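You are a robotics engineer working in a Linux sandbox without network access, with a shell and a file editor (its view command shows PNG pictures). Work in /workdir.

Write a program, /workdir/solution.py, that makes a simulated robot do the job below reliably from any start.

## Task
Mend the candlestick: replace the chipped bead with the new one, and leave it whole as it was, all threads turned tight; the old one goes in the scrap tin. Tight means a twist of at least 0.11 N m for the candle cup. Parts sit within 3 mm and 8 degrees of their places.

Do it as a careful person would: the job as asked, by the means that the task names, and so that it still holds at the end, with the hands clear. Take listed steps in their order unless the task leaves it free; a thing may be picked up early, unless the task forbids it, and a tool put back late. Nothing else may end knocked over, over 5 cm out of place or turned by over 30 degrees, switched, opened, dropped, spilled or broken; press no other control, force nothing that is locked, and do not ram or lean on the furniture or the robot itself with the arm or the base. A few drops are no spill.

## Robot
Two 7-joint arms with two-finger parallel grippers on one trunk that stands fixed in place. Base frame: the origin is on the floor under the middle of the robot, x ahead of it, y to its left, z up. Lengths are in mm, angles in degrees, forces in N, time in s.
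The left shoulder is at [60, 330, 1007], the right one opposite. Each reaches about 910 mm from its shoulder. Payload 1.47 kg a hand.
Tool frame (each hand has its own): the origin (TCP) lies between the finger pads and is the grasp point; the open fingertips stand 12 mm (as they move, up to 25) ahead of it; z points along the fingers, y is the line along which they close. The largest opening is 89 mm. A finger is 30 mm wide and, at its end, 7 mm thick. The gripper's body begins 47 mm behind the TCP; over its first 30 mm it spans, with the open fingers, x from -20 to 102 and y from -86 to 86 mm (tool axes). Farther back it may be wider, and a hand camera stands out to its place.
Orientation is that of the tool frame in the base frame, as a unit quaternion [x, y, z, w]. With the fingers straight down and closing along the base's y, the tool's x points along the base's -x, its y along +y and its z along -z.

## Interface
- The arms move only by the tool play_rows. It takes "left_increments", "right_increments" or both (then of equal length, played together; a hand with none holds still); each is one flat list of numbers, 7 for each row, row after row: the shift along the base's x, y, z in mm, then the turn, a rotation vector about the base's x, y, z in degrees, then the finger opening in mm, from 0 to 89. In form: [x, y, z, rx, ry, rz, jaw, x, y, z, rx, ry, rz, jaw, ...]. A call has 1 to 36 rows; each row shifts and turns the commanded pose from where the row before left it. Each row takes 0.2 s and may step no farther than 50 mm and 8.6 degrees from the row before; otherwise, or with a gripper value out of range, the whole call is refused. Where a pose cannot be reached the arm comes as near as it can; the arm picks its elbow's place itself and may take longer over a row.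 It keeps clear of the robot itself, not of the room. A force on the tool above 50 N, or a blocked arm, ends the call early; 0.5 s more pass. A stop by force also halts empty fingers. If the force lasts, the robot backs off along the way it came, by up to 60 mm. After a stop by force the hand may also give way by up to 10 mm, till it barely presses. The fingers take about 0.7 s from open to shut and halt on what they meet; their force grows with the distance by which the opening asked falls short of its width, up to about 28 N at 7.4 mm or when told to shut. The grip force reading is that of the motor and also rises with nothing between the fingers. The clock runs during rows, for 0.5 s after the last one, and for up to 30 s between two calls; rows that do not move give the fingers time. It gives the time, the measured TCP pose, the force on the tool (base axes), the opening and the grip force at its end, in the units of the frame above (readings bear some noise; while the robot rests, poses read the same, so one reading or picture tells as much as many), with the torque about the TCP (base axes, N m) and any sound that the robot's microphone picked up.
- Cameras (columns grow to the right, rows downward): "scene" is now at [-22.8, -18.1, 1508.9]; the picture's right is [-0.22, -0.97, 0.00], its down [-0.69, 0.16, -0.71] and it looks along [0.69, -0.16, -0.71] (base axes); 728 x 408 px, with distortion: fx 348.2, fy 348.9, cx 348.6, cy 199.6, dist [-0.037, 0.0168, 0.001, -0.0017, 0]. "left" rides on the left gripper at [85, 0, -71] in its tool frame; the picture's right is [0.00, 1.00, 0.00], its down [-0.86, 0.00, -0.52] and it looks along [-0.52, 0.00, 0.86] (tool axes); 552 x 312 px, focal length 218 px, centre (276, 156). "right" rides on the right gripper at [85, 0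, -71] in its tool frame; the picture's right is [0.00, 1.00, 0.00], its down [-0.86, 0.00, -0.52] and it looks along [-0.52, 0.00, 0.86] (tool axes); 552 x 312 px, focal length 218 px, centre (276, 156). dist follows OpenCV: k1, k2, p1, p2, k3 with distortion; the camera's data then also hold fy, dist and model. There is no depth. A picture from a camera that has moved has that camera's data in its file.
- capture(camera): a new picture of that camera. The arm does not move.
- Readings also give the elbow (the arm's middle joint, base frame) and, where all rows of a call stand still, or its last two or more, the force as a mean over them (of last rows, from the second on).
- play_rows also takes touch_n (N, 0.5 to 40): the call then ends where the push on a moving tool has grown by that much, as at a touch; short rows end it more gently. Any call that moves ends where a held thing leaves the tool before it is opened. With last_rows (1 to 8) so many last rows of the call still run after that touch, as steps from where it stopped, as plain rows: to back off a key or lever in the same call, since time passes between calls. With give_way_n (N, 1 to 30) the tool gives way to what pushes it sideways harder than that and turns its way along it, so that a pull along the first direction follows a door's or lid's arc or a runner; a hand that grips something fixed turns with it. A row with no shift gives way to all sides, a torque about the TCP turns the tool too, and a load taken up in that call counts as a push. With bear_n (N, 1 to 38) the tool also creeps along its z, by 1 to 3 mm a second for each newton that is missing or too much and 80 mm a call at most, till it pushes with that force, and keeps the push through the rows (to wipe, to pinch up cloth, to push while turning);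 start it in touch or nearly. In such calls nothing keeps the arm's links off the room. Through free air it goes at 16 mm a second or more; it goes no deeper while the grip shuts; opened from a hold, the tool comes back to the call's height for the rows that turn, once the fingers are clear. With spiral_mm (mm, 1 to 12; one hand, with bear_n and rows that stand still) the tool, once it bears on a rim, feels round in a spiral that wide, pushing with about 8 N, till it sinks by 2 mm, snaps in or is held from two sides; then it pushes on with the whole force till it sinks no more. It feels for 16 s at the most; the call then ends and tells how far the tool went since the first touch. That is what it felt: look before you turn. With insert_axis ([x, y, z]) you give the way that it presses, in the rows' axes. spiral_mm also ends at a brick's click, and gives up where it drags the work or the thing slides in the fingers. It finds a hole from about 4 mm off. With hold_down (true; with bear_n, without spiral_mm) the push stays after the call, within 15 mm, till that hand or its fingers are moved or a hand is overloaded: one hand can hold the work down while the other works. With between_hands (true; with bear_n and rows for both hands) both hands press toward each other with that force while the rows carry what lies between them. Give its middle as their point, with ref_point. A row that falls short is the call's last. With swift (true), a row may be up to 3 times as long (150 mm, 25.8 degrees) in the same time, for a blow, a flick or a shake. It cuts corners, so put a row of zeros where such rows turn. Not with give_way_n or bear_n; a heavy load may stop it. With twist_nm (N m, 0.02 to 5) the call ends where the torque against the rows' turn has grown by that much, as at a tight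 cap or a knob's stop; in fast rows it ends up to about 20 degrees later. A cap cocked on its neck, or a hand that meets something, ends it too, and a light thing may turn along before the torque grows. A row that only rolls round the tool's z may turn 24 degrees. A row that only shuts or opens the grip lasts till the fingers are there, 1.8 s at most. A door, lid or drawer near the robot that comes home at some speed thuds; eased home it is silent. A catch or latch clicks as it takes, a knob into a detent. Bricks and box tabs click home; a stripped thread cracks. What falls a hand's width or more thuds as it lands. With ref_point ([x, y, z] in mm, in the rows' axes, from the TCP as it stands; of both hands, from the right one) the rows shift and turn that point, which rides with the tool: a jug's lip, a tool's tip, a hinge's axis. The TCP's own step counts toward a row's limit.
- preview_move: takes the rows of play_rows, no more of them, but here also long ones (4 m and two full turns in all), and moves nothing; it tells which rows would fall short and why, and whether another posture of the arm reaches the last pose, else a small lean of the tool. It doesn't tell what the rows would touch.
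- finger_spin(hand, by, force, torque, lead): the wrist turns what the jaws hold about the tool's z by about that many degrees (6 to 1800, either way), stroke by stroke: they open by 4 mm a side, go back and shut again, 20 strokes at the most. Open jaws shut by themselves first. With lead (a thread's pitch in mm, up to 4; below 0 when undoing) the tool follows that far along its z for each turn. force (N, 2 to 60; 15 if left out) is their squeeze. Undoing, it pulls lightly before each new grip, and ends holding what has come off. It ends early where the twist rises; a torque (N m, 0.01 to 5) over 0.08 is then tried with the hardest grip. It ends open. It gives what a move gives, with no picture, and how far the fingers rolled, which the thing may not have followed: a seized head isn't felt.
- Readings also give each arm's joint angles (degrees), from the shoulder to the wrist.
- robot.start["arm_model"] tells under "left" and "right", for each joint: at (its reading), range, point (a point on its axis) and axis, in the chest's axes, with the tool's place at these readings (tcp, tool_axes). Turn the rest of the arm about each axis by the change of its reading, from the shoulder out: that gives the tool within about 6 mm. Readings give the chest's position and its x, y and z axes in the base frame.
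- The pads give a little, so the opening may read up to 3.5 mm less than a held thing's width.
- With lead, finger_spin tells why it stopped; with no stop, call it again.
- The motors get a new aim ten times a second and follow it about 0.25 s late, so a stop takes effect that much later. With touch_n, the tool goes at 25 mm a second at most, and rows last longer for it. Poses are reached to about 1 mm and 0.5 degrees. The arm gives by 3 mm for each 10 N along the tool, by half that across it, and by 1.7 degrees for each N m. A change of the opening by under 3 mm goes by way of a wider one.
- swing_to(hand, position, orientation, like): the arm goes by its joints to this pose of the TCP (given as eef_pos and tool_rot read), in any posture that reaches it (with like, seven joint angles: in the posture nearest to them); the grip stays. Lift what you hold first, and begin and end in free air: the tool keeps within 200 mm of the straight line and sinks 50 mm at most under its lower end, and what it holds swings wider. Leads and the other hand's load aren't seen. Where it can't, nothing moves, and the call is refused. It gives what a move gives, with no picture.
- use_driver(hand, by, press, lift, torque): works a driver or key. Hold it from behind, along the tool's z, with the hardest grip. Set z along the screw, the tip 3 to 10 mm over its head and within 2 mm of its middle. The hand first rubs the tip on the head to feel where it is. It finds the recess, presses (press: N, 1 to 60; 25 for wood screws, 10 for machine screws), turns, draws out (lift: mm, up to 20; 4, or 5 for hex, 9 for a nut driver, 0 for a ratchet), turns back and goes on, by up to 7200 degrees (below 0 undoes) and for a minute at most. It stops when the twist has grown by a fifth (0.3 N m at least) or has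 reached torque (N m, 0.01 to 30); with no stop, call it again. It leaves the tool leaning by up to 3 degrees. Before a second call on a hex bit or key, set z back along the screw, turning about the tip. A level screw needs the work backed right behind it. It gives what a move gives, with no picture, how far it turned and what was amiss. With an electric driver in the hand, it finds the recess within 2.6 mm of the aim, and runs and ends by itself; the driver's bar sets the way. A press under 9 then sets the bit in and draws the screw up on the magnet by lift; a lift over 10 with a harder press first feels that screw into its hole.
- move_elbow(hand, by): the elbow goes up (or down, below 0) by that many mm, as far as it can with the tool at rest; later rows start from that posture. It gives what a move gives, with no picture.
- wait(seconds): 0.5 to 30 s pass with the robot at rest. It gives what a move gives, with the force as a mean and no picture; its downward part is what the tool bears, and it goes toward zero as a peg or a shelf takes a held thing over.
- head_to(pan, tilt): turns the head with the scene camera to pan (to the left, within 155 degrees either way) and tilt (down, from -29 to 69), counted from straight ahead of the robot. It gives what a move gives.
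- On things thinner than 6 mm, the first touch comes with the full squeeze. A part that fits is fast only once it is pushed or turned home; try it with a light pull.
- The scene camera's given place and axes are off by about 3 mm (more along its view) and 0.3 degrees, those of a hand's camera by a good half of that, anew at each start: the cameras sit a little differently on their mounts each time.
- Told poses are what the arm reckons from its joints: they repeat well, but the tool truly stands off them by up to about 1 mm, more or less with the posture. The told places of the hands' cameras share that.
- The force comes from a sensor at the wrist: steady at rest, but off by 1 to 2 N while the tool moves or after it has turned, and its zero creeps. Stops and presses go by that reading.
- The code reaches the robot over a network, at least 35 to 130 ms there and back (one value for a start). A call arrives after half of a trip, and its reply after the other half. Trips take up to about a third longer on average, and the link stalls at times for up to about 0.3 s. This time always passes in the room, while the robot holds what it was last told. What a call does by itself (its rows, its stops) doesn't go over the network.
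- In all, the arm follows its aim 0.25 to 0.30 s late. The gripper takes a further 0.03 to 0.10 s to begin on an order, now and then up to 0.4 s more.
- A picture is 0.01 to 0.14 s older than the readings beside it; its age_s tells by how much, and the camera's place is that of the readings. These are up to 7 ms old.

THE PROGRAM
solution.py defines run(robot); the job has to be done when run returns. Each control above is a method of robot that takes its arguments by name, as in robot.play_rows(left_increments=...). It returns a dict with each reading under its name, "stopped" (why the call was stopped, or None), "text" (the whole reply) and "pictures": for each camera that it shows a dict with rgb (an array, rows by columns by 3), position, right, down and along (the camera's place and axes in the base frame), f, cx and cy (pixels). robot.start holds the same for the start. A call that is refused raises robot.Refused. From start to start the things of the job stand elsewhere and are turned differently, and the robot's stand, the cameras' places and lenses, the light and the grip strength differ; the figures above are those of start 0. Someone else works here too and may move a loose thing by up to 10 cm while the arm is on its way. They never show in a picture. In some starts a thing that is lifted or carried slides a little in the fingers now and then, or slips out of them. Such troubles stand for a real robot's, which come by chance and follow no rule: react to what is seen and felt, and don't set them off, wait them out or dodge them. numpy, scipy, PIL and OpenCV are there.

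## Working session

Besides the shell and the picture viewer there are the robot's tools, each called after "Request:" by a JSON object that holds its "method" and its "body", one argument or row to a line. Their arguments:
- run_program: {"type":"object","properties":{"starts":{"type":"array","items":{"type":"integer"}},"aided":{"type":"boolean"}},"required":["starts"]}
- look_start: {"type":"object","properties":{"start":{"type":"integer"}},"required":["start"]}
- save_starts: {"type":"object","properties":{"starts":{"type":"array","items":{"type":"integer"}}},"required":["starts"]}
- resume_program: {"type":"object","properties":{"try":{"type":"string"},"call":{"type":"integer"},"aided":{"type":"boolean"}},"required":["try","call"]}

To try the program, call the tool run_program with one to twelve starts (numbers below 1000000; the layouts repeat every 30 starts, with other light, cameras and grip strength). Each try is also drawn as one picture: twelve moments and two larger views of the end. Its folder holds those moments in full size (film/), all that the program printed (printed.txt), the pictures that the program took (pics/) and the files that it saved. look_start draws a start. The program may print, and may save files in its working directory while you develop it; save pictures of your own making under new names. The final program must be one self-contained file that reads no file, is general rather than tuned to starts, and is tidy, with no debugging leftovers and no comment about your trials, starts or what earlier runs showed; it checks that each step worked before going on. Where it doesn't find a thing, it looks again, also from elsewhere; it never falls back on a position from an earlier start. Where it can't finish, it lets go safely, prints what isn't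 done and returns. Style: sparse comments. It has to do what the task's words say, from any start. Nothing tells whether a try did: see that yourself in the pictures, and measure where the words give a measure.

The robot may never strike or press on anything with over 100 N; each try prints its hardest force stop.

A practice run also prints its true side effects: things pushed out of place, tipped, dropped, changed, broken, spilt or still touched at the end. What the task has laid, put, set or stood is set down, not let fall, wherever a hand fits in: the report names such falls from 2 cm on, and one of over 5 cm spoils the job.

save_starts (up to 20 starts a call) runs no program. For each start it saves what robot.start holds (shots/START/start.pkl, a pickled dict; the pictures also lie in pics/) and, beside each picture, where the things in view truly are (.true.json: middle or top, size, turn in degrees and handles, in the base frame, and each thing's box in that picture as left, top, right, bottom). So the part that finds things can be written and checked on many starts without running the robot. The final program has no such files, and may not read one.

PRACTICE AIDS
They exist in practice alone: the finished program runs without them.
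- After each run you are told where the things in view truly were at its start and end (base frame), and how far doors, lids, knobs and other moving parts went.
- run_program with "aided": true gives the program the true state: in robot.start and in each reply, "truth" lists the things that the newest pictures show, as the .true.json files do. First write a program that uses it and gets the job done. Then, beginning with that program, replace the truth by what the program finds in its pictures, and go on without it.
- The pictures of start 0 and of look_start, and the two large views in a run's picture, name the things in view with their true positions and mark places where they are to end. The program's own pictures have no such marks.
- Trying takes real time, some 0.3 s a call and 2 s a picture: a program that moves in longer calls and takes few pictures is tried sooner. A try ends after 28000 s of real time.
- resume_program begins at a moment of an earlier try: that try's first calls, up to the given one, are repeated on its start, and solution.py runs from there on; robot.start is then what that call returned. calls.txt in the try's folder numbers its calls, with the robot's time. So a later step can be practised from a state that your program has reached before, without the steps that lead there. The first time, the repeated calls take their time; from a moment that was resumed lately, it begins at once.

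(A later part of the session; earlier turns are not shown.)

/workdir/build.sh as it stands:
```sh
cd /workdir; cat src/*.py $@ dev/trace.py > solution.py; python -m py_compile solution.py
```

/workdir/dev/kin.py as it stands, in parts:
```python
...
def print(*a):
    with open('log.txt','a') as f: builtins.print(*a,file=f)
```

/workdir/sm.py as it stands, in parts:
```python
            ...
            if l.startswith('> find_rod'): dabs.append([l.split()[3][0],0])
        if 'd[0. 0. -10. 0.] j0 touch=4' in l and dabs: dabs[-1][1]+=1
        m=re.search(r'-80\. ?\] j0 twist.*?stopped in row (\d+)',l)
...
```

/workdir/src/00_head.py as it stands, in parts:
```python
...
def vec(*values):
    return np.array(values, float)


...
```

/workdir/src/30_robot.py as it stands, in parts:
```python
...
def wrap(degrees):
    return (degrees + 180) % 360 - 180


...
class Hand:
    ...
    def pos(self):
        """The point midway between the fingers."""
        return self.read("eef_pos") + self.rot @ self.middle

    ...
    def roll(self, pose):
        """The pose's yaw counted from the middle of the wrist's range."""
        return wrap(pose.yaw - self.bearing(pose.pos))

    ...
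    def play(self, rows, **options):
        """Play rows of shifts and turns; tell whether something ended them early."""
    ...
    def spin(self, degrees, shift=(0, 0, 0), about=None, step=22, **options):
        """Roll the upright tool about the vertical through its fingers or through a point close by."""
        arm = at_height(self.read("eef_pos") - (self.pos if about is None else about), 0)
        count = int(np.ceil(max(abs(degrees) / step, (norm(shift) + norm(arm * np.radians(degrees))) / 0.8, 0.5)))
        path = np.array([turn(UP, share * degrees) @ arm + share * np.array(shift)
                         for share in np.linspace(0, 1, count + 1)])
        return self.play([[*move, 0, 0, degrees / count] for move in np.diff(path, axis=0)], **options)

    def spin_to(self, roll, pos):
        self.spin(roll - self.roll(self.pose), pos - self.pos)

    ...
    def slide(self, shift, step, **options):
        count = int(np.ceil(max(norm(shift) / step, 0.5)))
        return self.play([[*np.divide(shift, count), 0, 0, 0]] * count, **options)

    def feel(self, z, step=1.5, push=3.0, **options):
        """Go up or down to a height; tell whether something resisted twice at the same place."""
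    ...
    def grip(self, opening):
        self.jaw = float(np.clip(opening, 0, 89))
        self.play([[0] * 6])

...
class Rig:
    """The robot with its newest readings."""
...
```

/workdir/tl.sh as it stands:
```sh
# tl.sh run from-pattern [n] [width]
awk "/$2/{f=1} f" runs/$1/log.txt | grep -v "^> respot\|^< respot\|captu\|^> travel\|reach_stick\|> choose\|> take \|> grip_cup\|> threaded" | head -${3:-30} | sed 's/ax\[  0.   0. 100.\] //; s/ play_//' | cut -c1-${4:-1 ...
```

Request:
{"method": "run_program", "body": {
  "starts": [2,4,5,6,8,9,10,11,12,13,17,22],
  "aided": true
}}

```text
start 2: the program ran to its end; ended at 371 s after 197 calls; force stops 0; side effects: none; picture: runs/018_start2/film.png
truly, at the start (base frame, mm): candlestick foot middle [657.0, 154.0, 839.0], turned -44.0 degrees; large blue bead middle [657.0, 154.0, 801.0], turned -44.0 degrees; large yellow bead middle [657.0, 154.0, 823.0], turned -44.0 degrees; large red bead middle [657.0, 154.0, 843.0], turned -44.0 degrees; large yellow bead middle [657.0, 154.0, 863.0], turned -44.0 degrees; new bead middle [656.0, 298.0, 775.0], turned -115.0 degrees; brass drip dish middle [657.0, 154.0, 907.0], turned -44.0 degrees; candle cup middle [657.0, 154.0, 929.0], turned -44.0 degrees; chipped bead middle [657.0, 154.0, 885.0], turned -44.0 degrees; stick scrap top [494.0, 197.0, 764.0], turned 84.0 degrees; scrap tin middle [494.0, 197.0, 774.0], turned 84.0 degrees; spare bead tray middle [483.0, 391.0, 766.0], turned -113.0 degrees
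truly, at the end (base frame, mm): candlestick foot middle [656.0, 156.0, 839.0], turned -42.0 degrees; large blue bead middle [656.0, 156.0, 801.0], turned -42.0 degrees; large yellow bead middle [656.0, 156.0, 823.0], turned -42.0 degrees; large red bead middle [656.0, 156.0, 843.0], turned -42.0 degrees; large yellow bead middle [656.0, 156.0, 863.0], turned -42.0 degrees; new bead middle [656.0, 156.0, 885.0], turned -131.0 degrees; brass drip dish middle [657.0, 157.0, 907.0], turned -40.0 degrees; candle cup middle [656.0, 156.0, 929.0], turned 149.0 degrees; chipped bead middle [497.0, 197.0, 779.0], turned -61.0 degrees; stick scrap top [494.0, 197.0, 764.0], turned 84.0 degrees; spare bead tray middle [483.0, 391.0, 766.0], turned -113.0 degrees; scrap tin middle [494.0, 197.0, 774.0], turned 84.0 degrees; kitchen scale tare button middle [679.0, -375.0, 779.0], slid to -0.0 (shut 0.0, open 2.0); small flowered vase middle [699.0, 403.0, 789.0], turned -150.0 degrees; tape measure rewind button middle [752.0, 434.0, 802.0], slid to -0.0 (shut 0.0, open 1.0); small glue tube middle [707.0, 466.0, 771.0], turned -49.0 degrees
truly, parts that move: tape measure rewind button slides from 0 (shut) to 1 (open) mm: -0 at the start, -0 to -0 on the way, -0 at the end; kitchen scale tare button slides from 0 (shut) to 2 (open) mm: -0 at the start, -0 to -0 on the way, -0 at the end

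start 4: the program ran to its end; ended at 227 s after 128 calls; force stops 0; side effects: none; picture: runs/018_start4/film.png
truly, at the start (base frame, mm): candlestick foot middle [627.0, -51.0, 839.0], turned -142.0 degrees; large blue bead middle [627.0, -51.0, 801.0], turned -142.0 degrees; large yellow bead middle [627.0, -51.0, 823.0], turned -142.0 degrees; large red bead middle [627.0, -51.0, 843.0], turned -142.0 degrees; large yellow bead middle [627.0, -51.0, 863.0], turned -142.0 degrees; new bead middle [579.0, 215.0, 775.0], turned 176.0 degrees; brass drip dish middle [627.0, -51.0, 907.0], turned -142.0 degrees; candle cup middle [627.0, -51.0, 929.0], turned -142.0 degrees; chipped bead middle [627.0, -51.0, 885.0], turned -142.0 degrees; stick scrap top [468.0, -146.0, 764.0], turned -111.0 degrees; scrap tin middle [468.0, -146.0, 774.0], turned -111.0 degrees; spare bead tray middle [476.0, 209.0, 766.0], turned -84.0 degrees; polished cabochon stone middle [675.0, -220.0, 765.0], turned -90.0 degrees; round medallion blank middle [670.0, -305.0, 762.0], turned -90.0 degrees; polished cabochon stone middle [700.0, -260.0, 765.0], turned -90.0 degrees
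truly, at the end (base frame, mm): candlestick foot middle [627.0, -50.0, 839.0], turned -141.0 degrees; large blue bead middle [627.0, -50.0, 801.0], turned -141.0 degrees; large yellow bead middle [627.0, -50.0, 823.0], turned -141.0 degrees; large red bead middle [627.0, -50.0, 843.0], turned -141.0 degrees; large yellow bead middle [627.0, -50.0, 863.0], turned -141.0 degrees; new bead middle [579.0, 215.0, 775.0], turned 176.0 degrees; brass drip dish middle [726.0, -137.0, 767.0], turned -167.0 degrees; candle cup middle [576.0, 76.0, 779.0], turned -30.0 degrees; chipped bead middle [469.0, -148.0, 779.0], turned -153.0 degrees; stick scrap top [468.0, -145.0, 764.0], turned -111.0 degrees; candlestick leaflet middle [500.0, 532.0, 893.0], turned -88.0 degrees; spare bead tray middle [476.0, 209.0, 766.0], turned -84.0 degrees; scrap tin middle [468.0, -145.0, 774.0], turned -111.0 degrees; round medallion blank middle [670.0, -305.0, 762.0], turned -90.0 degrees; small flowered vase middle [699.0, 253.0, 789.0], turned -150.0 degrees; small glue tube middle [707.0, 316.0, 771.0], turned -49.0 degrees
truly, parts that move: tape measure rewind button slides from 0 (shut) to 1 (open) mm: -0 at the start, -0 to -0 on the way, -0 at the end
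Setback: the chipped bead slipped out of the fingers.
Setback: the right hand did not get to its aim.
Setback: the right hand did not get to its aim.
Setback: the right hand did not get to its aim.
Setback: the right hand did not get to its aim.
Setback: the right hand did not get to its aim.
Setback: the right hand did not get to its aim.
Setback: the right hand did not get to its aim.
Setback: the right hand did not get to its aim.
Setback: the right hand did not get to its aim.
Setback: the right hand did not get to its aim.
Setback: the right hand did not get to its aim.
Setback: the right hand did not get to its aim.
Setback: the right hand did not get to its aim.
Setback: the right hand did not get to its aim.
Not done: the new bead is not on the rod; the drip dish is not on the rod; the candle cup is not on the rod; the candle cup is not screwed tight.

start 5: the program ran to its end; ended at 391 s after 211 calls; force stops 0; side effects: none; picture: runs/018_start5/film.png
truly, at the start (base frame, mm): candlestick foot middle [626.0, 48.0, 839.0], turned -106.0 degrees; large blue bead middle [626.0, 48.0, 801.0], turned -106.0 degrees; large yellow bead middle [626.0, 48.0, 823.0], turned -106.0 degrees; large red bead middle [626.0, 48.0, 843.0], turned -106.0 degrees; large yellow bead middle [626.0, 48.0, 863.0], turned -106.0 degrees; new bead middle [764.0, 106.0, 775.0], turned -149.0 degrees; brass drip dish middle [626.0, 48.0, 907.0], turned -106.0 degrees; candle cup middle [626.0, 48.0, 929.0], turned -106.0 degrees; chipped bead middle [626.0, 48.0, 885.0], turned -106.0 degrees; stick scrap top [619.0, -123.0, 764.0], turned -69.0 degrees; spare bead tray middle [614.0, 271.0, 766.0], turned -90.0 degrees; scrap tin middle [619.0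, -123.0, 774.0], turned -69.0 degrees
truly, at the end (base frame, mm): candlestick foot middle [626.0, 47.0, 839.0], turned -106.0 degrees; large blue bead middle [626.0, 47.0, 801.0], turned -107.0 degrees; large yellow bead middle [626.0, 47.0, 823.0], turned -107.0 degrees; large red bead middle [626.0, 47.0, 843.0], turned -107.0 degrees; large yellow bead middle [626.0, 47.0, 863.0], turned -107.0 degrees; new bead middle [626.0, 47.0, 885.0], turned -132.0 degrees; brass drip dish middle [626.0, 47.0, 907.0], turned -123.0 degrees; candle cup middle [626.0, 47.0, 929.0], turned 91.0 degrees; chipped bead middle [626.0, -130.0, 779.0], turned -121.0 degrees; stick scrap top [619.0, -123.0, 764.0], turned -69.0 degrees; spare bead tray middle [614.0, 271.0, 766.0], turned -90.0 degrees; candlestick leaflet middle [665.0, 588.0, 893.0], turned -92.0 degrees; scrap tin middle [619.0, -123.0, 774.0], turned -69.0 degrees
truly, parts that move: tape measure rewind button slides from 0 (shut) to 1 (open) mm: -0 at the start, -0 to -0 on the way, -0 at the end; packing drawer slides from 0 (shut) to 320 (open) mm: 0 at the start, 0 to 0 on the way, 0 at the end

start 6: the program ran to its end; ended at 440 s after 235 calls; force stops 0; side effects: none; picture: runs/018_start6/film.png
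truly, at the start (base frame, mm): candlestick foot middle [672.0, 150.0, 839.0], turned -107.0 degrees; large blue bead middle [672.0, 150.0, 801.0], turned -107.0 degrees; large yellow bead middle [672.0, 150.0, 823.0], turned -107.0 degrees; large red bead middle [672.0, 150.0, 843.0], turned -107.0 degrees; large yellow bead middle [672.0, 150.0, 863.0], turned -107.0 degrees; new bead middle [841.0, 67.0, 775.0], turned -120.0 degrees; brass drip dish middle [672.0, 150.0, 907.0], turned -107.0 degrees; candle cup middle [672.0, 150.0, 929.0], turned -107.0 degrees; chipped bead middle [672.0, 150.0, 885.0], turned -107.0 degrees; stick scrap top [681.0, -75.0, 764.0], turned -122.0 degrees; scrap tin middle [681.0, -75.0, 774.0], turned -122.0 degrees; spare bead tray middle [684.0, 313.0, 766.0], turned -84.0 degrees
truly, at the end (base frame, mm): candlestick foot middle [668.0, 149.0, 839.0], turned -114.0 degrees; large blue bead middle [668.0, 149.0, 801.0], turned -114.0 degrees; large yellow bead middle [668.0, 149.0, 823.0], turned -114.0 degrees; large red bead middle [668.0, 149.0, 843.0], turned -114.0 degrees; large yellow bead middle [668.0, 149.0, 863.0], turned -114.0 degrees; new bead middle [668.0, 150.0, 885.0], turned -130.0 degrees; brass drip dish middle [667.0, 150.0, 907.0], turned -129.0 degrees; candle cup middle [668.0, 149.0, 929.0], turned 64.0 degrees; chipped bead middle [690.0, -77.0, 779.0], turned -113.0 degrees; stick scrap top [681.0, -75.0, 764.0], turned -122.0 degrees; spare bead tray middle [684.0, 313.0, 766.0], turned -84.0 degrees
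truly, parts that move: tape measure rewind button slides from 0 (shut) to 1 (open) mm: -0 at the start, -0 to -0 on the way, -0 at the end; packing drawer slides from 0 (shut) to 320 (open) mm: 0 at the start, 0 to 0 on the way, 0 at the end
Setback: the drip dish slipped out of the fingers.

start 8: the program ran to its end; ended at 424 s after 232 calls; force stops 0; side effects: none; picture: runs/018_start8/film.png
truly, at the start (base frame, mm): candlestick foot middle [589.0, 70.0, 839.0], turned -46.0 degrees; large blue bead middle [589.0, 70.0, 801.0], turned -46.0 degrees; large yellow bead middle [589.0, 70.0, 823.0], turned -46.0 degrees; large red bead middle [589.0, 70.0, 843.0], turned -46.0 degrees; large yellow bead middle [589.0, 70.0, 863.0], turned -46.0 degrees; new bead middle [686.0, 236.0, 775.0], turned 33.0 degrees; brass drip dish middle [589.0, 70.0, 907.0], turned -46.0 degrees; candle cup middle [589.0, 70.0, 929.0], turned -46.0 degrees; chipped bead middle [589.0, 70.0, 885.0], turned -46.0 degrees; stick scrap top [586.0, -160.0, 764.0], turned -83.0 degrees; spare bead tray middle [590.0, 220.0, 766.0], turned -90.0 degrees; scrap tin middle [586.0, -160.0, 774.0], turned -83.0 degrees
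truly, at the end (base frame, mm): candlestick foot middle [588.0, 70.0, 839.0], turned -47.0 degrees; large blue bead middle [588.0, 70.0, 801.0], turned -47.0 degrees; large yellow bead middle [588.0, 70.0, 823.0], turned -47.0 degrees; large red bead middle [588.0, 70.0, 843.0], turned -47.0 degrees; large yellow bead middle [588.0, 70.0, 863.0], turned -47.0 degrees; new bead middle [588.0, 70.0, 885.0], turned 6.0 degrees; brass drip dish middle [588.0, 70.0, 907.0], turned -43.0 degrees; candle cup middle [588.0, 70.0, 929.0], turned 144.0 degrees; chipped bead middle [591.0, -158.0, 779.0], turned -59.0 degrees; stick scrap top [586.0, -160.0, 764.0], turned -83.0 degrees; candlestick leaflet middle [613.0, 554.0, 893.0], turned -87.0 degrees; spare bead tray middle [590.0, 220.0, 766.0], turned -90.0 degrees; scrap tin middle [586.0, -160.0, 774.0], turned -83.0 degrees
truly, parts that move: tape measure rewind button slides from 0 (shut) to 1 (open) mm: -0 at the start, -0 to -0 on the way, -0 at the end; packing drawer slides from 0 (shut) to 320 (open) mm: 0 at the start, 0 to 0 on the way, 0 at the end
Setback: the drip dish slipped out of the fingers.

start 9: the program ran to its end; ended at 378 s after 206 calls; force stops 0; side effects: none; picture: runs/018_start9/film.png
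truly, at the start (base frame, mm): candlestick foot middle [586.0, 184.0, 839.0], turned -110.0 degrees; large blue bead middle [586.0, 184.0, 801.0], turned -110.0 degrees; large yellow bead middle [586.0, 184.0, 823.0], turned -110.0 degrees; large red bead middle [586.0, 184.0, 843.0], turned -110.0 degrees; large yellow bead middle [586.0, 184.0, 863.0], turned -110.0 degrees; new bead middle [741.0, 151.0, 775.0], turned -48.0 degrees; brass drip dish middle [586.0, 184.0, 907.0], turned -110.0 degrees; candle cup middle [586.0, 184.0, 929.0], turned -110.0 degrees; chipped bead middle [586.0, 184.0, 885.0], turned -110.0 degrees; stick scrap top [576.0, -27.0, 764.0], turned -96.0 degrees; scrap tin middle [576.0, -27.0, 774.0], turned -96.0 degrees
truly, at the end (base frame, mm): candlestick foot middle [581.0, 183.0, 839.0], turned -120.0 degrees; large blue bead middle [581.0, 183.0, 801.0], turned -120.0 degrees; large yellow bead middle [581.0, 183.0, 823.0], turned -120.0 degrees; large red bead middle [581.0, 183.0, 843.0], turned -120.0 degrees; large yellow bead middle [581.0, 183.0, 863.0], turned -120.0 degrees; new bead middle [582.0, 183.0, 885.0], turned -61.0 degrees; brass drip dish middle [582.0, 183.0, 907.0], turned -121.0 degrees; candle cup middle [581.0, 183.0, 929.0], turned 4.0 degrees; chipped bead middle [579.0, -26.0, 779.0], turned -135.0 degrees; stick scrap top [576.0, -27.0, 764.0], turned -96.0 degrees; spare bead tray middle [570.0, 345.0, 766.0], turned -91.0 degrees
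truly, parts that move: tape measure rewind button slides from 0 (shut) to 1 (open) mm: -0 at the start, -0 to -0 on the way, -0 at the end; packing drawer slides from 0 (shut) to 320 (open) mm: 0 at the start, 0 to 0 on the way, 0 at the end

start 10: the program ran to its end; ended at 389 s after 199 calls; force stops 0; side effects: none; picture: runs/018_start10/film.png
truly, at the start (base frame, mm): candlestick foot middle [634.0, 90.0, 839.0], turned -39.0 degrees; large blue bead middle [634.0, 90.0, 801.0], turned -39.0 degrees; large yellow bead middle [634.0, 90.0, 823.0], turned -39.0 degrees; large red bead middle [634.0, 90.0, 843.0], turned -39.0 degrees; large yellow bead middle [634.0, 90.0, 863.0], turned -39.0 degrees; new bead middle [633.0, 211.0, 781.0], turned 62.0 degrees; brass drip dish middle [634.0, 90.0, 907.0], turned -39.0 degrees; candle cup middle [634.0, 90.0, 929.0], turned -39.0 degrees; chipped bead middle [634.0, 90.0, 885.0], turned -39.0 degrees; stick scrap top [620.0, -89.0, 764.0], turned -101.0 degrees; scrap tin middle [620.0, -89.0, 774.0], turned -101.0 degrees; spare bead tray middle [648.0, 242.0, 766.0], turned -99.0 degrees
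truly, at the end (base frame, mm): candlestick foot middle [634.0, 90.0, 839.0], turned -38.0 degrees; large blue bead middle [634.0, 90.0, 801.0], turned -38.0 degrees; large yellow bead middle [634.0, 90.0, 823.0], turned -38.0 degrees; large red bead middle [634.0, 90.0, 843.0], turned -38.0 degrees; large yellow bead middle [634.0, 90.0, 863.0], turned -38.0 degrees; new bead middle [634.0, 90.0, 885.0], turned -51.0 degrees; brass drip dish middle [634.0, 91.0, 907.0], turned -38.0 degrees; candle cup middle [634.0, 90.0, 929.0], turned 150.0 degrees; chipped bead middle [626.0, -85.0, 779.0], turned -57.0 degrees; stick scrap top [620.0, -89.0, 764.0], turned -101.0 degrees; candlestick leaflet middle [667.0, 559.0, 893.0], turned -91.0 degrees; spare bead tray middle [648.0, 242.0, 766.0], turned -99.0 degrees
truly, parts that move: tape measure rewind button slides from 0 (shut) to 1 (open) mm: -0 at the start, -0 to -0 on the way, -0 at the end

start 11: the program ran to its end; ended at 373 s after 206 calls; force stops 0; side effects: none; picture: runs/018_start11/film.png
truly, at the start (base frame, mm): candlestick foot middle [504.0, 95.0, 839.0], turned -117.0 degrees; large blue bead middle [504.0, 95.0, 801.0], turned -117.0 degrees; large yellow bead middle [504.0, 95.0, 823.0], turned -117.0 degrees; large red bead middle [504.0, 95.0, 843.0], turned -117.0 degrees; large yellow bead middle [504.0, 95.0, 863.0], turned -117.0 degrees; new bead middle [590.0, 241.0, 775.0], turned -108.0 degrees; brass drip dish middle [504.0, 95.0, 907.0], turned -117.0 degrees; candle cup middle [504.0, 95.0, 929.0], turned -117.0 degrees; chipped bead middle [504.0, 95.0, 885.0], turned -117.0 degrees; stick scrap top [486.0, -122.0, 764.0], turned -100.0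 degrees; spare bead tray middle [471.0, 266.0, 766.0], turned -87.0 degrees; small flowered vase middle [699.0, 303.0, 789.0], turned -150.0 degrees; scrap tin middle [486.0, -122.0, 774.0], turned -100.0 degrees; glue tube cap middle [678.0, 341.0, 770.0], turned -49.0 degrees; small glue tube middle [707.0, 366.0, 771.0], turned -49.0 degrees
truly, at the end (base frame, mm): candlestick foot middle [507.0, 92.0, 839.0], turned -136.0 degrees; large blue bead middle [507.0, 92.0, 801.0], turned -136.0 degrees; large yellow bead middle [507.0, 92.0, 823.0], turned -136.0 degrees; large red bead middle [507.0, 92.0, 843.0], turned -136.0 degrees; large yellow bead middle [507.0, 92.0, 863.0], turned -136.0 degrees; new bead middle [508.0, 92.0, 885.0], turned -141.0 degrees; brass drip dish middle [508.0, 92.0, 907.0], turned -136.0 degrees; candle cup middle [507.0, 92.0, 929.0], turned 53.0 degrees; chipped bead middle [495.0, -123.0, 779.0], turned -130.0 degrees; stick scrap top [486.0, -122.0, 764.0], turned -100.0 degrees; spare bead tray middle [471.0, 266.0, 766.0], turned -87.0 degrees; candlestick leaflet middle [520.0, 580.0, 893.0], turned -90.0 degrees; small flowered vase middle [699.0, 303.0, 789.0], turned -150.0 degrees; glue tube cap middle [695.0, 335.0, 770.0], turned -48.0 degrees; round medallion blank middle [670.0, -255.0, 762.0], turned -90.0 degrees; scrap tin middle [486.0, -122.0, 774.0], turned -100.0 degrees
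truly, parts that move: tape measure rewind button slides from 0 (shut) to 1 (open) mm: -0 at the start, -0 to -0 on the way, -0 at the end; packing drawer slides from 0 (shut) to 320 (open) mm: 0 at the start, 0 to 0 on the way, 0 at the end

start 12: the program ran to its end; ended at 540 s after 290 calls; force stops 0; side effects: none; picture: runs/018_start12/film.png
truly, at the start (base frame, mm): candlestick foot middle [567.0, 104.0, 839.0], turned -86.0 degrees; large blue bead middle [567.0, 104.0, 801.0], turned -86.0 degrees; large yellow bead middle [567.0, 104.0, 823.0], turned -86.0 degrees; large red bead middle [567.0, 104.0, 843.0], turned -86.0 degrees; large yellow bead middle [567.0, 104.0, 863.0], turned -86.0 degrees; new bead middle [743.0, 91.0, 775.0], turned -56.0 degrees; brass drip dish middle [567.0, 104.0, 907.0], turned -86.0 degrees; candle cup middle [567.0, 104.0, 929.0], turned -86.0 degrees; chipped bead middle [567.0, 104.0, 885.0], turned -86.0 degrees; stick scrap top [561.0, -95.0, 764.0], turned -102.0 degrees; scrap tin middle [561.0, -95.0, 774.0], turned -102.0 degrees; spare bead tray middle [515.0, 266.0, 766.0], turned -90.0 degrees
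truly, at the end (base frame, mm): candlestick foot middle [563.0, 100.0, 839.0], turned -155.0 degrees; large blue bead middle [563.0, 100.0, 801.0], turned -155.0 degrees; large yellow bead middle [563.0, 100.0, 823.0], turned -155.0 degrees; large red bead middle [563.0, 100.0, 843.0], turned -156.0 degrees; large yellow bead middle [563.0, 100.0, 863.0], turned -156.0 degrees; new bead middle [563.0, 100.0, 885.0], turned -132.0 degrees; brass drip dish middle [563.0, 100.0, 907.0], turned 114.0 degrees; candle cup middle [563.0, 100.0, 929.0], turned -46.0 degrees; chipped bead middle [567.0, -95.0, 779.0], turned -105.0 degrees; stick scrap top [561.0, -95.0, 764.0], turned -102.0 degrees; spare bead tray middle [515.0, 266.0, 766.0], turned -90.0 degrees; candlestick leaflet middle [565.0, 579.0, 893.0], turned -88.0 degrees; glue tube cap middle [728.0, 341.0, 770.0], turned -49.0 degrees; small flowered vase middle [749.0, 303.0, 789.0], turned -150.0 degrees; scrap tin middle [561.0, -95.0, 774.0], turned -102.0 degrees; round medallion blank middle [720.0, -255.0, 762.0], turned -90.0 degrees
truly, parts that move: tape measure rewind button slides from 0 (shut) to 1 (open) mm: -0 at the start, -0 to -0 on the way, -0 at the end
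Setback: the candle cup does not come tight.

start 13: the program ran to its end; ended at 445 s after 250 calls; force stops 0; side effects: none; picture: runs/018_start13/film.png
truly, at the start (base frame, mm): candlestick foot middle [545.0, 16.0, 839.0], turned -92.0 degrees; large blue bead middle [545.0, 16.0, 801.0], turned -92.0 degrees; large yellow bead middle [545.0, 16.0, 823.0], turned -92.0 degrees; large red bead middle [545.0, 16.0, 843.0], turned -92.0 degrees; large yellow bead middle [545.0, 16.0, 863.0], turned -92.0 degrees; new bead middle [603.0, 108.0, 775.0], turned 91.0 degrees; brass drip dish middle [545.0, 16.0, 907.0], turned -92.0 degrees; candle cup middle [545.0, 16.0, 929.0], turned -92.0 degrees; chipped bead middle [545.0, 16.0, 885.0], turned -92.0 degrees; stick scrap top [559.0, -137.0, 764.0], turned -89.0 degrees; spare bead tray middle [522.0, 277.0, 766.0], turned -71.0 degrees; scrap tin middle [559.0, -137.0, 774.0], turned -89.0 degrees
truly, at the end (base frame, mm): candlestick foot middle [537.0, 17.0, 839.0], turned -122.0 degrees; large blue bead middle [536.0, 17.0, 801.0], turned -123.0 degrees; large yellow bead middle [536.0, 17.0, 823.0], turned -123.0 degrees; large red bead middle [536.0, 17.0, 843.0], turned -123.0 degrees; large yellow bead middle [537.0, 17.0, 863.0], turned -123.0 degrees; new bead middle [537.0, 17.0, 885.0], turned -32.0 degrees; brass drip dish middle [537.0, 16.0, 907.0], turned -139.0 degrees; candle cup middle [537.0, 17.0, 929.0], turned 53.0 degrees; chipped bead middle [563.0, -136.0, 779.0], turned -104.0 degrees; stick scrap top [559.0, -137.0, 764.0], turned -89.0 degrees; spare bead tray middle [522.0, 277.0, 766.0], turned -71.0 degrees; candlestick leaflet middle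 [555.0, 578.0, 893.0], turned -91.0 degrees; scrap tin middle [559.0, -137.0, 774.0], turned -89.0 degrees; small flowered vase middle [749.0, 303.0, 789.0], turned -150.0 degrees; round medallion blank middle [720.0, -255.0, 762.0], turned -90.0 degrees
truly, parts that move: packing drawer slides from 0 (shut) to 320 (open) mm: 0 at the start, 0 to 0 on the way, 0 at the end; tape measure rewind button slides from 0 (shut) to 1 (open) mm: -0 at the start, -0 to -0 on the way, -0 at the end

start 17: the program ran to its end; ended at 348 s after 194 calls; force stops 0; side effects: none; picture: runs/018_start17/film.png
truly, at the start (base frame, mm): candlestick foot middle [534.0, 101.0, 839.0], turned -153.0 degrees; large blue bead middle [534.0, 101.0, 801.0], turned -153.0 degrees; large yellow bead middle [534.0, 101.0, 823.0], turned -153.0 degrees; large red bead middle [534.0, 101.0, 843.0], turned -153.0 degrees; large yellow bead middle [534.0, 101.0, 863.0], turned -153.0 degrees; new bead middle [552.0, 235.0, 781.0], turned -129.0 degrees; brass drip dish middle [534.0, 101.0, 907.0], turned -153.0 degrees; candle cup middle [534.0, 101.0, 929.0], turned -153.0 degrees; chipped bead middle [534.0, 101.0, 885.0], turned -153.0 degrees; stick scrap top [553.0, -98.0, 764.0], turned -66.0 degrees; scrap tin middle [553.0, -98.0, 774.0], turned -66.0 degrees
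truly, at the end (base frame, mm): candlestick foot middle [534.0, 101.0, 839.0], turned -154.0 degrees; large blue bead middle [534.0, 101.0, 801.0], turned -154.0 degrees; large yellow bead middle [534.0, 101.0, 823.0], turned -154.0 degrees; large red bead middle [534.0, 101.0, 843.0], turned -154.0 degrees; large yellow bead middle [534.0, 101.0, 863.0], turned -154.0 degrees; new bead middle [534.0, 101.0, 885.0], turned -171.0 degrees; brass drip dish middle [535.0, 101.0, 907.0], turned -155.0 degrees; candle cup middle [534.0, 101.0, 929.0], turned 29.0 degrees; chipped bead middle [554.0, -100.0, 779.0], turned -163.0 degrees; stick scrap top [553.0, -98.0, 764.0], turned -66.0 degrees; spare bead tray middle [538.0, 269.0, 766.0], turned -101.0 degrees; candlestick leaflet middle [577.0, 596.0, 893.0], turned -90.0 degrees; glue tube cap middle [728.0, 341.0, 770.0], turned -49.0 degrees; small flowered vase middle [749.0, 303.0, 789.0], turned -150.0 degrees; scrap tin middle [553.0, -98.0, 774.0], turned -66.0 degrees; round medallion blank middle [720.0, -255.0, 762.0], turned -90.0 degrees
truly, parts that move: tape measure rewind button slides from 0 (shut) to 1 (open) mm: -0 at the start, -0 to -0 on the way, -0 at the end

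start 22: the program ran to its end; ended at 545 s after 299 calls; force stops 0; side effects: none; picture: runs/018_start22/film.png
truly, at the start (base frame, mm): candlestick foot middle [544.0, -47.0, 839.0], turned -83.0 degrees; large blue bead middle [544.0, -47.0, 801.0], turned -83.0 degrees; large yellow bead middle [544.0, -47.0, 823.0], turned -83.0 degrees; large red bead middle [544.0, -47.0, 843.0], turned -83.0 degrees; large yellow bead middle [544.0, -47.0, 863.0], turned -83.0 degrees; new bead middle [641.0, 77.0, 775.0], turned 157.0 degrees; brass drip dish middle [544.0, -47.0, 907.0], turned -83.0 degrees; candle cup middle [544.0, -47.0, 929.0], turned -83.0 degrees; chipped bead middle [544.0, -47.0, 885.0], turned -83.0 degrees; stick scrap top [539.0, -230.0, 764.0], turned -101.0 degrees; scrap tin middle [539.0, -230.0, 774.0], turned -101.0 degrees; spare bead tray middle [529.0, 197.0, 766.0], turned -93.0 degrees
truly, at the end (base frame, mm): candlestick foot middle [544.0, -46.0, 839.0], turned -83.0 degrees; large blue bead middle [544.0, -46.0, 801.0], turned -83.0 degrees; large yellow bead middle [544.0, -46.0, 823.0], turned -83.0 degrees; large red bead middle [544.0, -46.0, 843.0], turned -83.0 degrees; large yellow bead middle [544.0, -46.0, 863.0], turned -83.0 degrees; new bead middle [544.0, -46.0, 885.0], turned 98.0 degrees; brass drip dish middle [544.0, -46.0, 907.0], turned 162.0 degrees; candle cup middle [544.0, -46.0, 929.0], turned 45.0 degrees; chipped bead middle [547.0, -226.0, 779.0], turned -97.0 degrees; stick scrap top [539.0, -230.0, 764.0], turned -101.0 degrees; candlestick leaflet middle [553.0, 486.0, 893.0], turned -91.0 degrees; scrap tin middle [539.0, -230.0, 774.0], turned -101.0 degrees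; spare bead tray middle [529.0, 197.0, 766.0], turned -93.0 degrees; round medallion blank middle [720.0, -355.0, 762.0], turned -90.0 degrees; polished cabochon stone middle [725.0, -270.0, 765.0], turned -90.0 degrees
truly, parts that move: tape measure rewind button slides from 0 (shut) to 1 (open) mm: -0 at the start, -0 to -0 on the way, -0 at the end
Setback: the chipped bead slipped out of the fingers.
Setback: the chipped bead slipped out of the fingers.
Setback: the candle cup slipped out of the fingers.
Setback: the candle cup slipped out of the fingers.
```

```bash
cd /workdir && sed -i "s/if 'd\[0. 0. -10. 0.\] j0 touch=4' in l/if '-10. 0.] j0 touch=4' in l/" sm.py && python sm.py 018; grep -B3 -m2 "did not get to" runs/018_start4/log.txt | cut -c1-400 | head -5
```

```text
018_start2 dabs b1 d1 c2 | twist rows 14,5 | rim 972.0
018_start4 dabs  | twist rows  | rim 
      #64 SLID cup [-0.1 -0.2 12.3 -0.3]->[0.8 -0.1 15.4 -0.3]
      #102 SLID old [1.3 -0. 12.7 -0.2]->[1.8 -0. 25.6 -0.2]
      #113 hed as far as the arm can: row 10 (row 10: the arm would meet the other arm; short by 15.0 mm and 1.0 degrees)
      #114 ached as far as the arm can: row 1 (row 1: the arm would meet the other arm; short by 14.0 mm and 1.0 degrees)
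      #115 ached as far as the arm can: row 1 (row 1: the arm would meet the other arm; short by 14.0 mm and 1.0 degrees)
      #116 ached as far as the arm can: row 1 (row 1: the arm would meet the other arm; short by 14.0 mm and 1.0 degrees)
018_start5 dabs b1 d3 c1 | twist rows 16,7,9,3 | rim 972.9
      #109 SLID new [-0. 0.4 13.9 -12.1]->[-0.9 1.3 13.7 11.7]
      #111 SLID new [-0.9 1.3 13.7 11.7]->[-0.7 0.7 13.8 -12.3]
018_start6 dabs b4 d4 c8 | twist rows 13,3 | rim 972.6
      #122 SLID new [ 0.3 0.1 16.8 -24. ]->[0.7 0.2 17. 23.7]
      #124 SLID new [0.7 0.2 17. 23.7]->[-0.5 -0.5 17.2 -22.5]
      #147 SLID dish [0.4 0.7 14.9 0.9]->[1. -0.5 18.3 -0.2]
018_start8 dabs b1 d0 d4 c5 | twist rows 17,3 | rim 973.2
      #61 SLID cup [2.5 -1.1 12.9 -0.1]->[0.1 1. 13. -0.3]
      #107 SLID new [-0.8 1.2 12.3 -10.9]->[-0.5 1.3 12.5 11.9]
      #109 SLID new [-0.5 1.3 12.5 11.9]->[-0.1 1.4 12.4 -11.3]
      #170 SLID cup [-0.5 1.1 15.1 -0.3]->[-0.4 -0.9 18. -0.1]
018_start9 dabs b1 d1 c1 | twist rows 19,12,4 | rim 973.3
      #101 JUMP(741 151 775 -48 0) <new 806 135 775 -49 0>
      #103 JUMP(806 135 775 -49 0) <new 827 130 775 -49 0>
      #114 SLID new [ 0.1 0.5 15.5 -24.3]->[0.5 -0.4 15.4 24. ]
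      #116 SLID new [0.5 -0.4 15.4 24. ]->[-0. 0.1 15.3 -22.1]
018_start10 dabs b1 d2 c1 | twist rows 18,3 | rim 973.0
018_start11 dabs b1 d1 c7 | twist rows 21,3 | rim 972.6
018_start12 dabs b2 d2 c1 | twist rows x,x,x,x,x,x,x,x,x,x,21,13,7,8,3 | rim 972.9
      #109 SLID new [-1.1 -0.1 13.3 -12.2]->[-0.4 0.2 13.1 11.8]
      #111 SLID new [-0.4 0.2 13.1 11.8]->[-0.4 0.2 13.7 -12.2]
018_start13 dabs b1 d1 c7 | twist rows 20,14,5,6,7,7,8,10,10,3 | rim 972.7
      #109 SLID new [-0.9 -0.1 14.1 -11.7]->[0.5 0.7 14.4 11.6]
      #111 SLID new [0.5 0.7 14.4 11.6]->[ 0.1 1. 14.4 -11.5]
018_start17 dabs b1 d1 c1 | twist rows 12,2 | rim 972.8
      #93 SLID tin [-0. 0.2 11. -0.1]->[-1.4 -0.7 15.9 -0.3]
018_start22 dabs b1 d1 c0 c1 | twist rows 14,5,5 | rim 973.2
      #63 SLID cup [-1. -0. 12.5 -0.2]->[-0.5 -0.5 16.8 -0.3]
      #166 JUMP(662 -112 779 0 0) <cup 658 -88 774 5 90>
      #166  thing left the tool; the commanded pose is now the measured one JUMP(662 -112 779 0 0) <cup 658 -88 774 5 90>
      #212 SLID cup [0.4 -0.1 19.5 57.8]->[ 0.1 -0.3 19.4 -46. ]
> close_in right new bead Pose([576.  212.5 788.1] 0 12)
> travel right Pose([559.9 195.6 975. ] 0 12) 55
113 209.4 play_ r n10 d[89.7 340.7 0.7 -27.1] j55 -> [555.8 182.6 975.2] [ 1.3 -11.4 -0.1] F[-0.4 0.8 -0.5] T-0.02 w54.2 !right hand out of reach approached as far as the arm can: row 10 (row 10: the arm would meet the other arm; short by 15.0 mm and 1.0 degrees)
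< travel RAISED Trouble('the right hand did not get to its aim')
< close_in RAISED Trouble('the right hand did not get to its aim')
```

```bash
cd /workdir && for r in 12 13 11; do echo == $r; grep -B1 "twist=0.22" runs/018_start$r/log.txt | grep -v "^--" | sed 's/ play_//; s/(left hand): the torque grew by the amount asked; the commanded pose is now the measured one//; s/<new[^>]*>//; s/<dish[^>]*>//' | cut -c1-210 | head -8; done
```

```text
== 12
161 287.1 l n2 d[0. 0. -3. 0.] j0 -> [566.7 104.0 947.3] [15.7 0.1 0.1] F[-3.6 3.2 4.6] T0.06 w26.7 
162 293.2 l n27 d[-0.7 0.3 0. -80. ] j0 twist=0.22 -> [567.8 104.6 947.1] [-63.8 0.2 0.1] F[-2.2 3.7 4.0] T0.0 w26.7 <foot 568 104 840 -87 0>  <cup 568 104 934 -31 0>
170 306.2 l n2 d[0. 0. -3. 0.] j0 -> [567.7 104.2 948.1] [16.1 0.4 0.6] F[-2.9 2.2 4.8] T0.08 w25.9
171 312.2 l n27 d[-0.7 0.3 0. -80. ] j0 twist=0.22 -> [568.0 104.8 947.8] [-63.6 0.5 0.5] F[-3.5 4.1 5.4] T0.01 w25.9 <foot 568 104 839 -88 0>   <cup 568 104 933 133 0>
179 324.8 l n2 d[0. 0. -3. 0.] j0 -> [567.1 104.0 948.0] [15.7 0.1 0.4] F[-3.3 3.1 4.8] T0.08 w26.7
180 330.8 l n27 d[-0.7 0.3 0. -80. ] j0 twist=0.22 -> [568.0 104.7 948.2] [-64. 0.2 0.4] F[-1.1 4.8 5.1] T-0.01 w26.7 <foot 569 104 839 -88 0>  <cup 569 104 933 -40 0>
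188 343.3 l n2 d[0. 0. -3. 0.] j0 -> [567.4 103.7 948.5] [16.1 -0.1 0.5] F[-2.5 3.1 4.7] T0.1 w26.5 <foot 569 104 839 -88 0> <cup 569 104 932 -115 0>
189 349.3 l n27 d[-0.7 0.3 0. -80. ] j0 twist=0.22 -> [568.0 105.0 948.4] [-63.9 0. 0.5] F[-1.1 4.7 4.8] T0.0 w26.5  <cup 569 104 932 164 0>
== 13
194 360.2 l n2 d[0. 0. -3. 0.] j0 -> [546.6 17.5 947.8] [7.6 -0.1 0.2] F[-2.5 4.9 4.8] T0.02 w26.9 <foot 547 17 839 -96 0>
195 368.9 l n27 d[-0.5 0.3 0. -80. ] j0 twist=0.22 -> [546.1 15.0 946.1] [-49.5 -0.3 0.1] F[0.5 -0.9 0.8] T-0.13 w26.0 !stopped in row 20  <foot 547 13 839 -106 0>   <cup 547 13 929 86 0>
199 373.6 l n2 d[0. 0. -3. 0.] j0 -> [546.4 13.8 948.3] [6.9 -0.3 -0.1] F[-0.9 -2.0 3.9] T0.05 w26.5 <foot 547 14 839 -106 0>
200 377.9 l n27 d[-0.5 0.3 0. -80. ] j0 twist=0.22 -> [545.6 14.3 947.2] [-31.5 -0.5 -0.1] F[0.1 -0.6 0.7] T-0.07 w26.0 !stopped in row 14  <foot 546 14 839 -107 0>   <cup 546 14 929 74 0>
204 382.2 l n2 d[0. 0. -3. 0.] j0 -> [546.6 14.2 948.5] [7.2 -0.6 -0.3] F[1.5 -2.1 2.8] T-0.01 w26.9
205 383.7 l n27 d[-0.5 0.3 0. -80. ] j0 twist=0.22 -> [547.1 14.0 948.2] [-3.3 -0.8 -0.3] F[0.1 -1.2 0.6] T-0.11 w26.0 !stopped in row 5  <foot 545 14 839 -108 0>  <cup 545 14 929 73 0>
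209 388.0 l n2 d[0. 0. -3. 0.] j0 -> [546.6 14.4 948.5] [7.2 -0.9 -0.3] F[0.4 -2.4 4.0] T0.0 w26.9
210 389.8 l n27 d[-0.5 0.3 0. -80. ] j0 twist=0.22 -> [546.4 14.3 948.1] [-6.1 -0.9 -0.4] F[-1.2 0.0 0.9] T-0.07 w26.0 !stopped in row 6  <foot 544 14 839 -110 0>   <cup 544 14 929 70 0>
== 11
191 347.1 l n2 d[0. 0. -3. 0.] j0 -> [506.0 96.4 947.5] [12.2 -0.2 0.1] F[-2.8 4.2 4.2] T0.0 w26.4 
192 354.4 l n27 d[-0.8 0.4 0. -80. ] j0 twist=0.22 -> [506.6 93.6 947.0] [-46.7 -0.5 0.1] F[1.1 -1.0 0.2] T-0.13 w25.9 !stopped in row 21  <foot 509 92 839 -134 0>   <cup 509 92 929 58 0>
196 358.9 l n2 d[0. 0. -3. 0.] j0 -> [505.8 91.9 948.6] [12.3 -0.6 -0.1] F[0.5 -4.3 4.6] T0.0 w25.9  <cup 508 92 929 58 0>
197 360.2 l n27 d[-0.8 0.4 0. -80. ] j0 twist=0.22 -> [505.2 92.0 948.3] [6.4 -0.7 -0.2] F[-0.3 -0.1 0.2] T-0.2 w25.9 !stopped in row 3  <foot 507 92 839 -136 0>   <cup 507 92 929 53 0>
```

```bash
cd /workdir && grep -m3 "fit [13] " runs/018_start12/log.txt; sh tl.sh 018_start12 "> start_cup" 36 400 | sed 's/(left hand): the torque grew by the amount asked; the commanded pose is now the measured one//; s/<new[^>]*>//; s/<dish[^>]*>//' | cut -c1-200
```

```text
   fit 1 Fit([566.6 104.2 760. ] ax[  0.   0. 100.] s0.99) 
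   fit 3 Fit([566.9 104.1 760. ] ax[  0.1  -0.1 100. ] s0.91) [-0.78, 1.33, -3.28, 0.01, 0.14, 0.1]
   fit 1 Fit([566.8 104.  760. ] ax[  0.1  -0.1 100. ] s0.94) 
> start_cup
> find_rod candle cup 150
146 258.4 l n6 d[-0. -0. 179.5 -0. ] j0 -> [648.9 -2.1 973.9] [30.1 0.1 0.1] F[0.0 0.0 0.1] T0.01 w26.5 <cup 649 -2 957 -17 0>
147 261.8 l n13 d[-82.2 106.1 1.1 95.8] j0 -> [566.9 104.5 975.1] [125.5 -0.1 -0.1] F[0.5 0.0 -0.3] T-0.05 w25.9 <cup 567 105 959 78 0>
   fit 1 Fit([567.  103.3 760. ] ax[  0.1  -0.1 100. ] s0.93) 
149 263.5 l n4 d[ 0.6 -0.8 -18.1 0. ] j0 -> [567.7 103.6 957.2] [126. -0.1 -0.1] F[0.1 0.0 -0.4] T-0.06 w25.9 <cup 567 104 941 79 0>
150 265.5 l n9 d[ 0. 0. -10. 0.] j0 touch=4 -> [567.4 103.7 951.5] [126. -0.1 -0.1] F[-3.0 1.0 0.9] T0.01 w25.9 !TOUCH 7 <cup 567 104 935 79 0>
151 271.0 l n20 d[ -0.6 -0. 0. -300. ] j0 bear_=5 twist=0.15 -> [567.8 104.3 950.6] [-174.2 0. -0.1] F[0.4 2.4 4.4] T-0.03 w25.9  <cup 567 104 934 139 0>
152 272.1 l n7 d[0. 0. 7. 0.] j0 touch=3.0 -> [567.9 104.3 950.6] [-174.2 -0.1 -0.2] F[0.4 0.7 0.0] T-0.01 w25.9 !TOUCH 3
153 273.2 l n8 d[0. 0. 7. 0.] j0 touch=3.0 -> [567.9 104.3 950.6] [-174.2 -0.1 -0.2] F[1.1 0.3 -0.2] T0.0 w25.9 !TOUCH 3
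< threaded True cpu 0.0
154 274.3 l n1 d[0. 0. 0. 0.] j36 -> [566.7 103.3 950.5] [-174.2 -0.1 -0.2] F[0.0 -0.1 -0.3] T0.01 w35.9
> tighten
155 277.8 l n14 d[ 0.9 0.2 -2.5 300. ] j36 -> [568.2 103.9 948.2] [126.3 0.1 0.1] F[-0.3 -0.3 -0.3] T0.05 w35.9
156 278.8 l n1 d[0. 0. 0. 0.] j0 -> [567.8 103.4 947.5] [125.6 0.1 0.1] F[-1.5 -1.0 0.3] T0.03 w25.9 HELD[1. -0.3 13.5 -0.1]
157 282.5 l n20 d[ -0.6 0.3 -0.8 -300. ] j0 twist=0.08 -> [566.7 103.8 947.3] [35.3 0.1 0.1] F[-1.3 -0.6 -0.3] T0.08 w25.9 !stopped in row 8  <foot 567 104 839 -87 0>   <cup 567 104 934 49 0>
158 283.6 l n1 d[0. 0. 0. 0.] j36 -> [566.7 103.8 947.4] [35. 0.1 0.1] F[-0.2 -0.1 -0.3] T0.06 w35.9 
159 284.8 l n3 d[ 0.6 -1.3 0.6 -19.1] j36 -> [567.9 102.9 947.6] [15.7 0.1 0.2] F[-0.1 -0.1 -0.2] T0.06 w35.9
160 286.1 l n1 d[0. 0. 0. 0.] j0 -> [566.6 104.0 947.3] [15.7 0.1 0.1] F[-1.4 2.5 0.3] T0.06 w26.7  HELD[0.4 0.1 13.3 -0.2]
161 287.1 l n2 d[0. 0. -3. 0.] j0 -> [566.7 104.0 947.3] [15.7 0.1 0.1] F[-3.6 3.2 4.6] T0.06 w26.7 
162 293.2 l n27 d[-0.7 0.3 0. -80. ] j0 twist=0.22 -> [567.8 104.6 947.1] [-63.8 0.2 0.1] F[-2.2 3.7 4.0] T0.0 w26.7 <foot 568 104 840 -87 0>  <cup 568 104 934 -31 0>
163 295.0 l n1 d[0. 0. 0. 0.] j37 -> [567.5 105.1 946.9] [-63.8 0.2 0.1] F[-0.2 0.1 0.0] T-0.01 w36.5 <foot 568 104 839 -87 0>  
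164 297.5 l n9 d[ 0.1 -1.6 1.1 189.9] j37 -> [567.5 100.9 945.8] [126.3 0.2 0.3] F[0.1 0.3 -0.2] T-0.06 w36.5
165 298.6 l n1 d[0. 0. 0. 0.] j0 -> [568.9 102.5 945.9] [126.3 0.2 0.2] F[3.5 1.0 0.1] T-0.06 w26.5 HELD[1.8 0.2 11.9 -0.3]
166 301.8 l n20 d[ -0.6 0.3 -0.8 -300. ] j0 twist=0.08 -> [566.3 103.1 945.8] [11.7 0.4 0.5] F[-1.7 2.0 0.1] T0.05 w26.5 !stopped in row 9  <foot 568 104 840 -87 0>   <cup 569 103 934 -146 0>
167 302.8 l n1 d[0. 0. 0. 0.] j36 -> [566.9 101.8 946.1] [11.7 0.4 0.5] F[-0.1 -0.3 -0.3] T0.06 w36.5 <foot 568 104 839 -87 0>   <cup 568 104 933 -146 0>
168 304.1 l n3 d[0.4 0.7 1.9 4.1] j36 -> [567.6 102.4 947.8] [16. 0.4 0.5] F[-0.1 -0.1 -0.1] T0.06 w36.5
169 305.1 l n1 d[0. 0. 0. 0.] j0 -> [567.7 104.1 948.1] [16.1 0.4 0.6] F[-1.8 2.6 0.6] T0.07 w25.9 <cup 568 104 933 -148 0> HELD[0.4 0.3 15.1 -0.7]
170 306.2 l n2 d[0. 0. -3. 0.] j0 -> [567.7 104.2 948.1] [16.1 0.4 0.6] F[-2.9 2.2 4.8] T0.08 w25.9
171 312.2 l n27 d[-0.7 0.3 0. -80. ] j0 twist=0.22 -> [568.0 104.8 947.8] [-63.6 0.5 0.5] F[-3.5 4.1 5.4] T0.01 w25.9 <foot 568 104 839 -88 0>   <cup 568 104 933 133 0>
172 313.7 l n1 d[0. 0. 0. 0.] j36 -> [568.0 104.8 947.8] [-63.9 0.4 0.4] F[0.1 0.0 0.0] T-0.01 w35.9  <cup 568 104 933 132 0>
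173 316.1 l n9 d[-0.4 -1.3 0.2 190. ] j36 -> [566.6 101.8 944.7] [126.4 0.4 0.7] F[0.6 0.2 0.0] T-0.06 w35.9
174 317.2 l n1 d[0. 0. 0. 0.] j0 -> [568.7 103.2 945.3] [126.5 0.5 0.4] F[4.2 1.5 0.1] T-0.08 w26.7   <cup 568 104 933 133 0> HELD[1.2 0. 12.3 -0.6]
175 320.2 l n20 d[ -0.6 0.3 -0.8 -300. ] j0 twist=0.08 -> [566.9 103.4 944.9] [34.2 0.2 0.4] F[-0.8 0.9 0.0] T0.07 w26.5 !stopped in row 8   <cup 568 104 933 41 0>
176 321.2 l n1 d[0. 0. 0. 0.] j36 -> [567.0 102.7 945.1] [34.2 0.2 0.4] F[-0.4 -0.1 -0.3] T0.06 w36.5
177 322.7 l n4 d[ 0.3 -0.2 2.9 -18.3] j36 -> [568.0 103.0 948.1] [15.6 0.1 0.4] F[-0.4 -0.1 -0.1] T0.07 w36.5
```

```bash
cd /workdir && cat > dev/e10.py <<'EOF'
def run(robot):
    rig=Rig(robot); h=rig.hands['left']; h.jaw=36
    def foot(): 
        t=[t for t in rig.state['truth'] if t['name']=='candlestick foot'][0]; c=[t for t in rig.state['truth'] if t['name']=='candle cup'][0]
        return vec(t['centre'][0],t['centre'][1],t['yaw'],wrap(c['yaw']-t['yaw']))
    def regrip(roll,off=(0,0),give=False):
        c=vec(foot()[0]-0.5+off[0],foot()[1]+off[1],948)
        h.grip(36); h.slide(c-h.pos,3); h.spin_to(roll,c)
        if give:
            h.jaw=0; h.play([[0]*6]*5,give_way_n=1)
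        else: h.grip(0)
    regrip(40); h.spin(-150,step=4,bear_n=10,twist_nm=0.2)
    for off in ((1.5,0),(0,1.5),(-1.2,-1.2)):
        for name in ('bear10','give+bear10','givetwist','bear15'):
            regrip(0,give=True); h.spin(70,step=8,bear_n=10); h.feel(h.pos[2]+15)
            a=foot(); regrip(40,off,name=='give+bear10')
            k=dict(bear_n=15 if name=='bear15' else 10)
            if name=='givetwist': k['give_way_n']=1
            s=h.spin(-108,step=3,twist_nm=0.22,**k)
            print(off,name,s,'hand',round(40-h.roll(h.pose)),'foot',foot()[:3]-a[:3],'cup',foot()[3],'z',h.pos[2])
EOF
sh build.sh dev/e10.py; grep "^19[0-4] " runs/018_start13/log.txt | cut -c1-120
```

```text
190 355.8 play_ l n20 d[ -0.4 0.2 -0.8 -300. ] j0 twist=0.08 -> [546.7 17.3 947.4] [34.7 -0.1 0.1] F[0.0 1.1 -0.8] T-0.0
191 356.8 play_ l n1 d[0. 0. 0. 0.] j37 -> [546.8 17.3 947.5] [34.7 -0.1 0.1] F[0.5 0.8 -0.8] T0.0 w36.8
192 358.0 play_ l n3 d[-0.7 -1.6 0.5 -27.3] j37 -> [546.0 15.5 948.4] [7.3 -0.1 0.1] F[1.1 1.4 -0.7] T0.0 w36.8
193 359.2 play_ l n1 d[0. 0. 0. 0.] j0 -> [546.6 17.6 947.8] [7.6 -0.1 0.2] F[-0.7 3.7 0.3] T0.0 w26.9 <cup 547 17 929 1
194 360.2 play_ l n2 d[0. 0. -3. 0.] j0 -> [546.6 17.5 947.8] [7.6 -0.1 0.2] F[-2.5 4.9 4.8] T0.02 w26.9 <foot 547 17 83
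```

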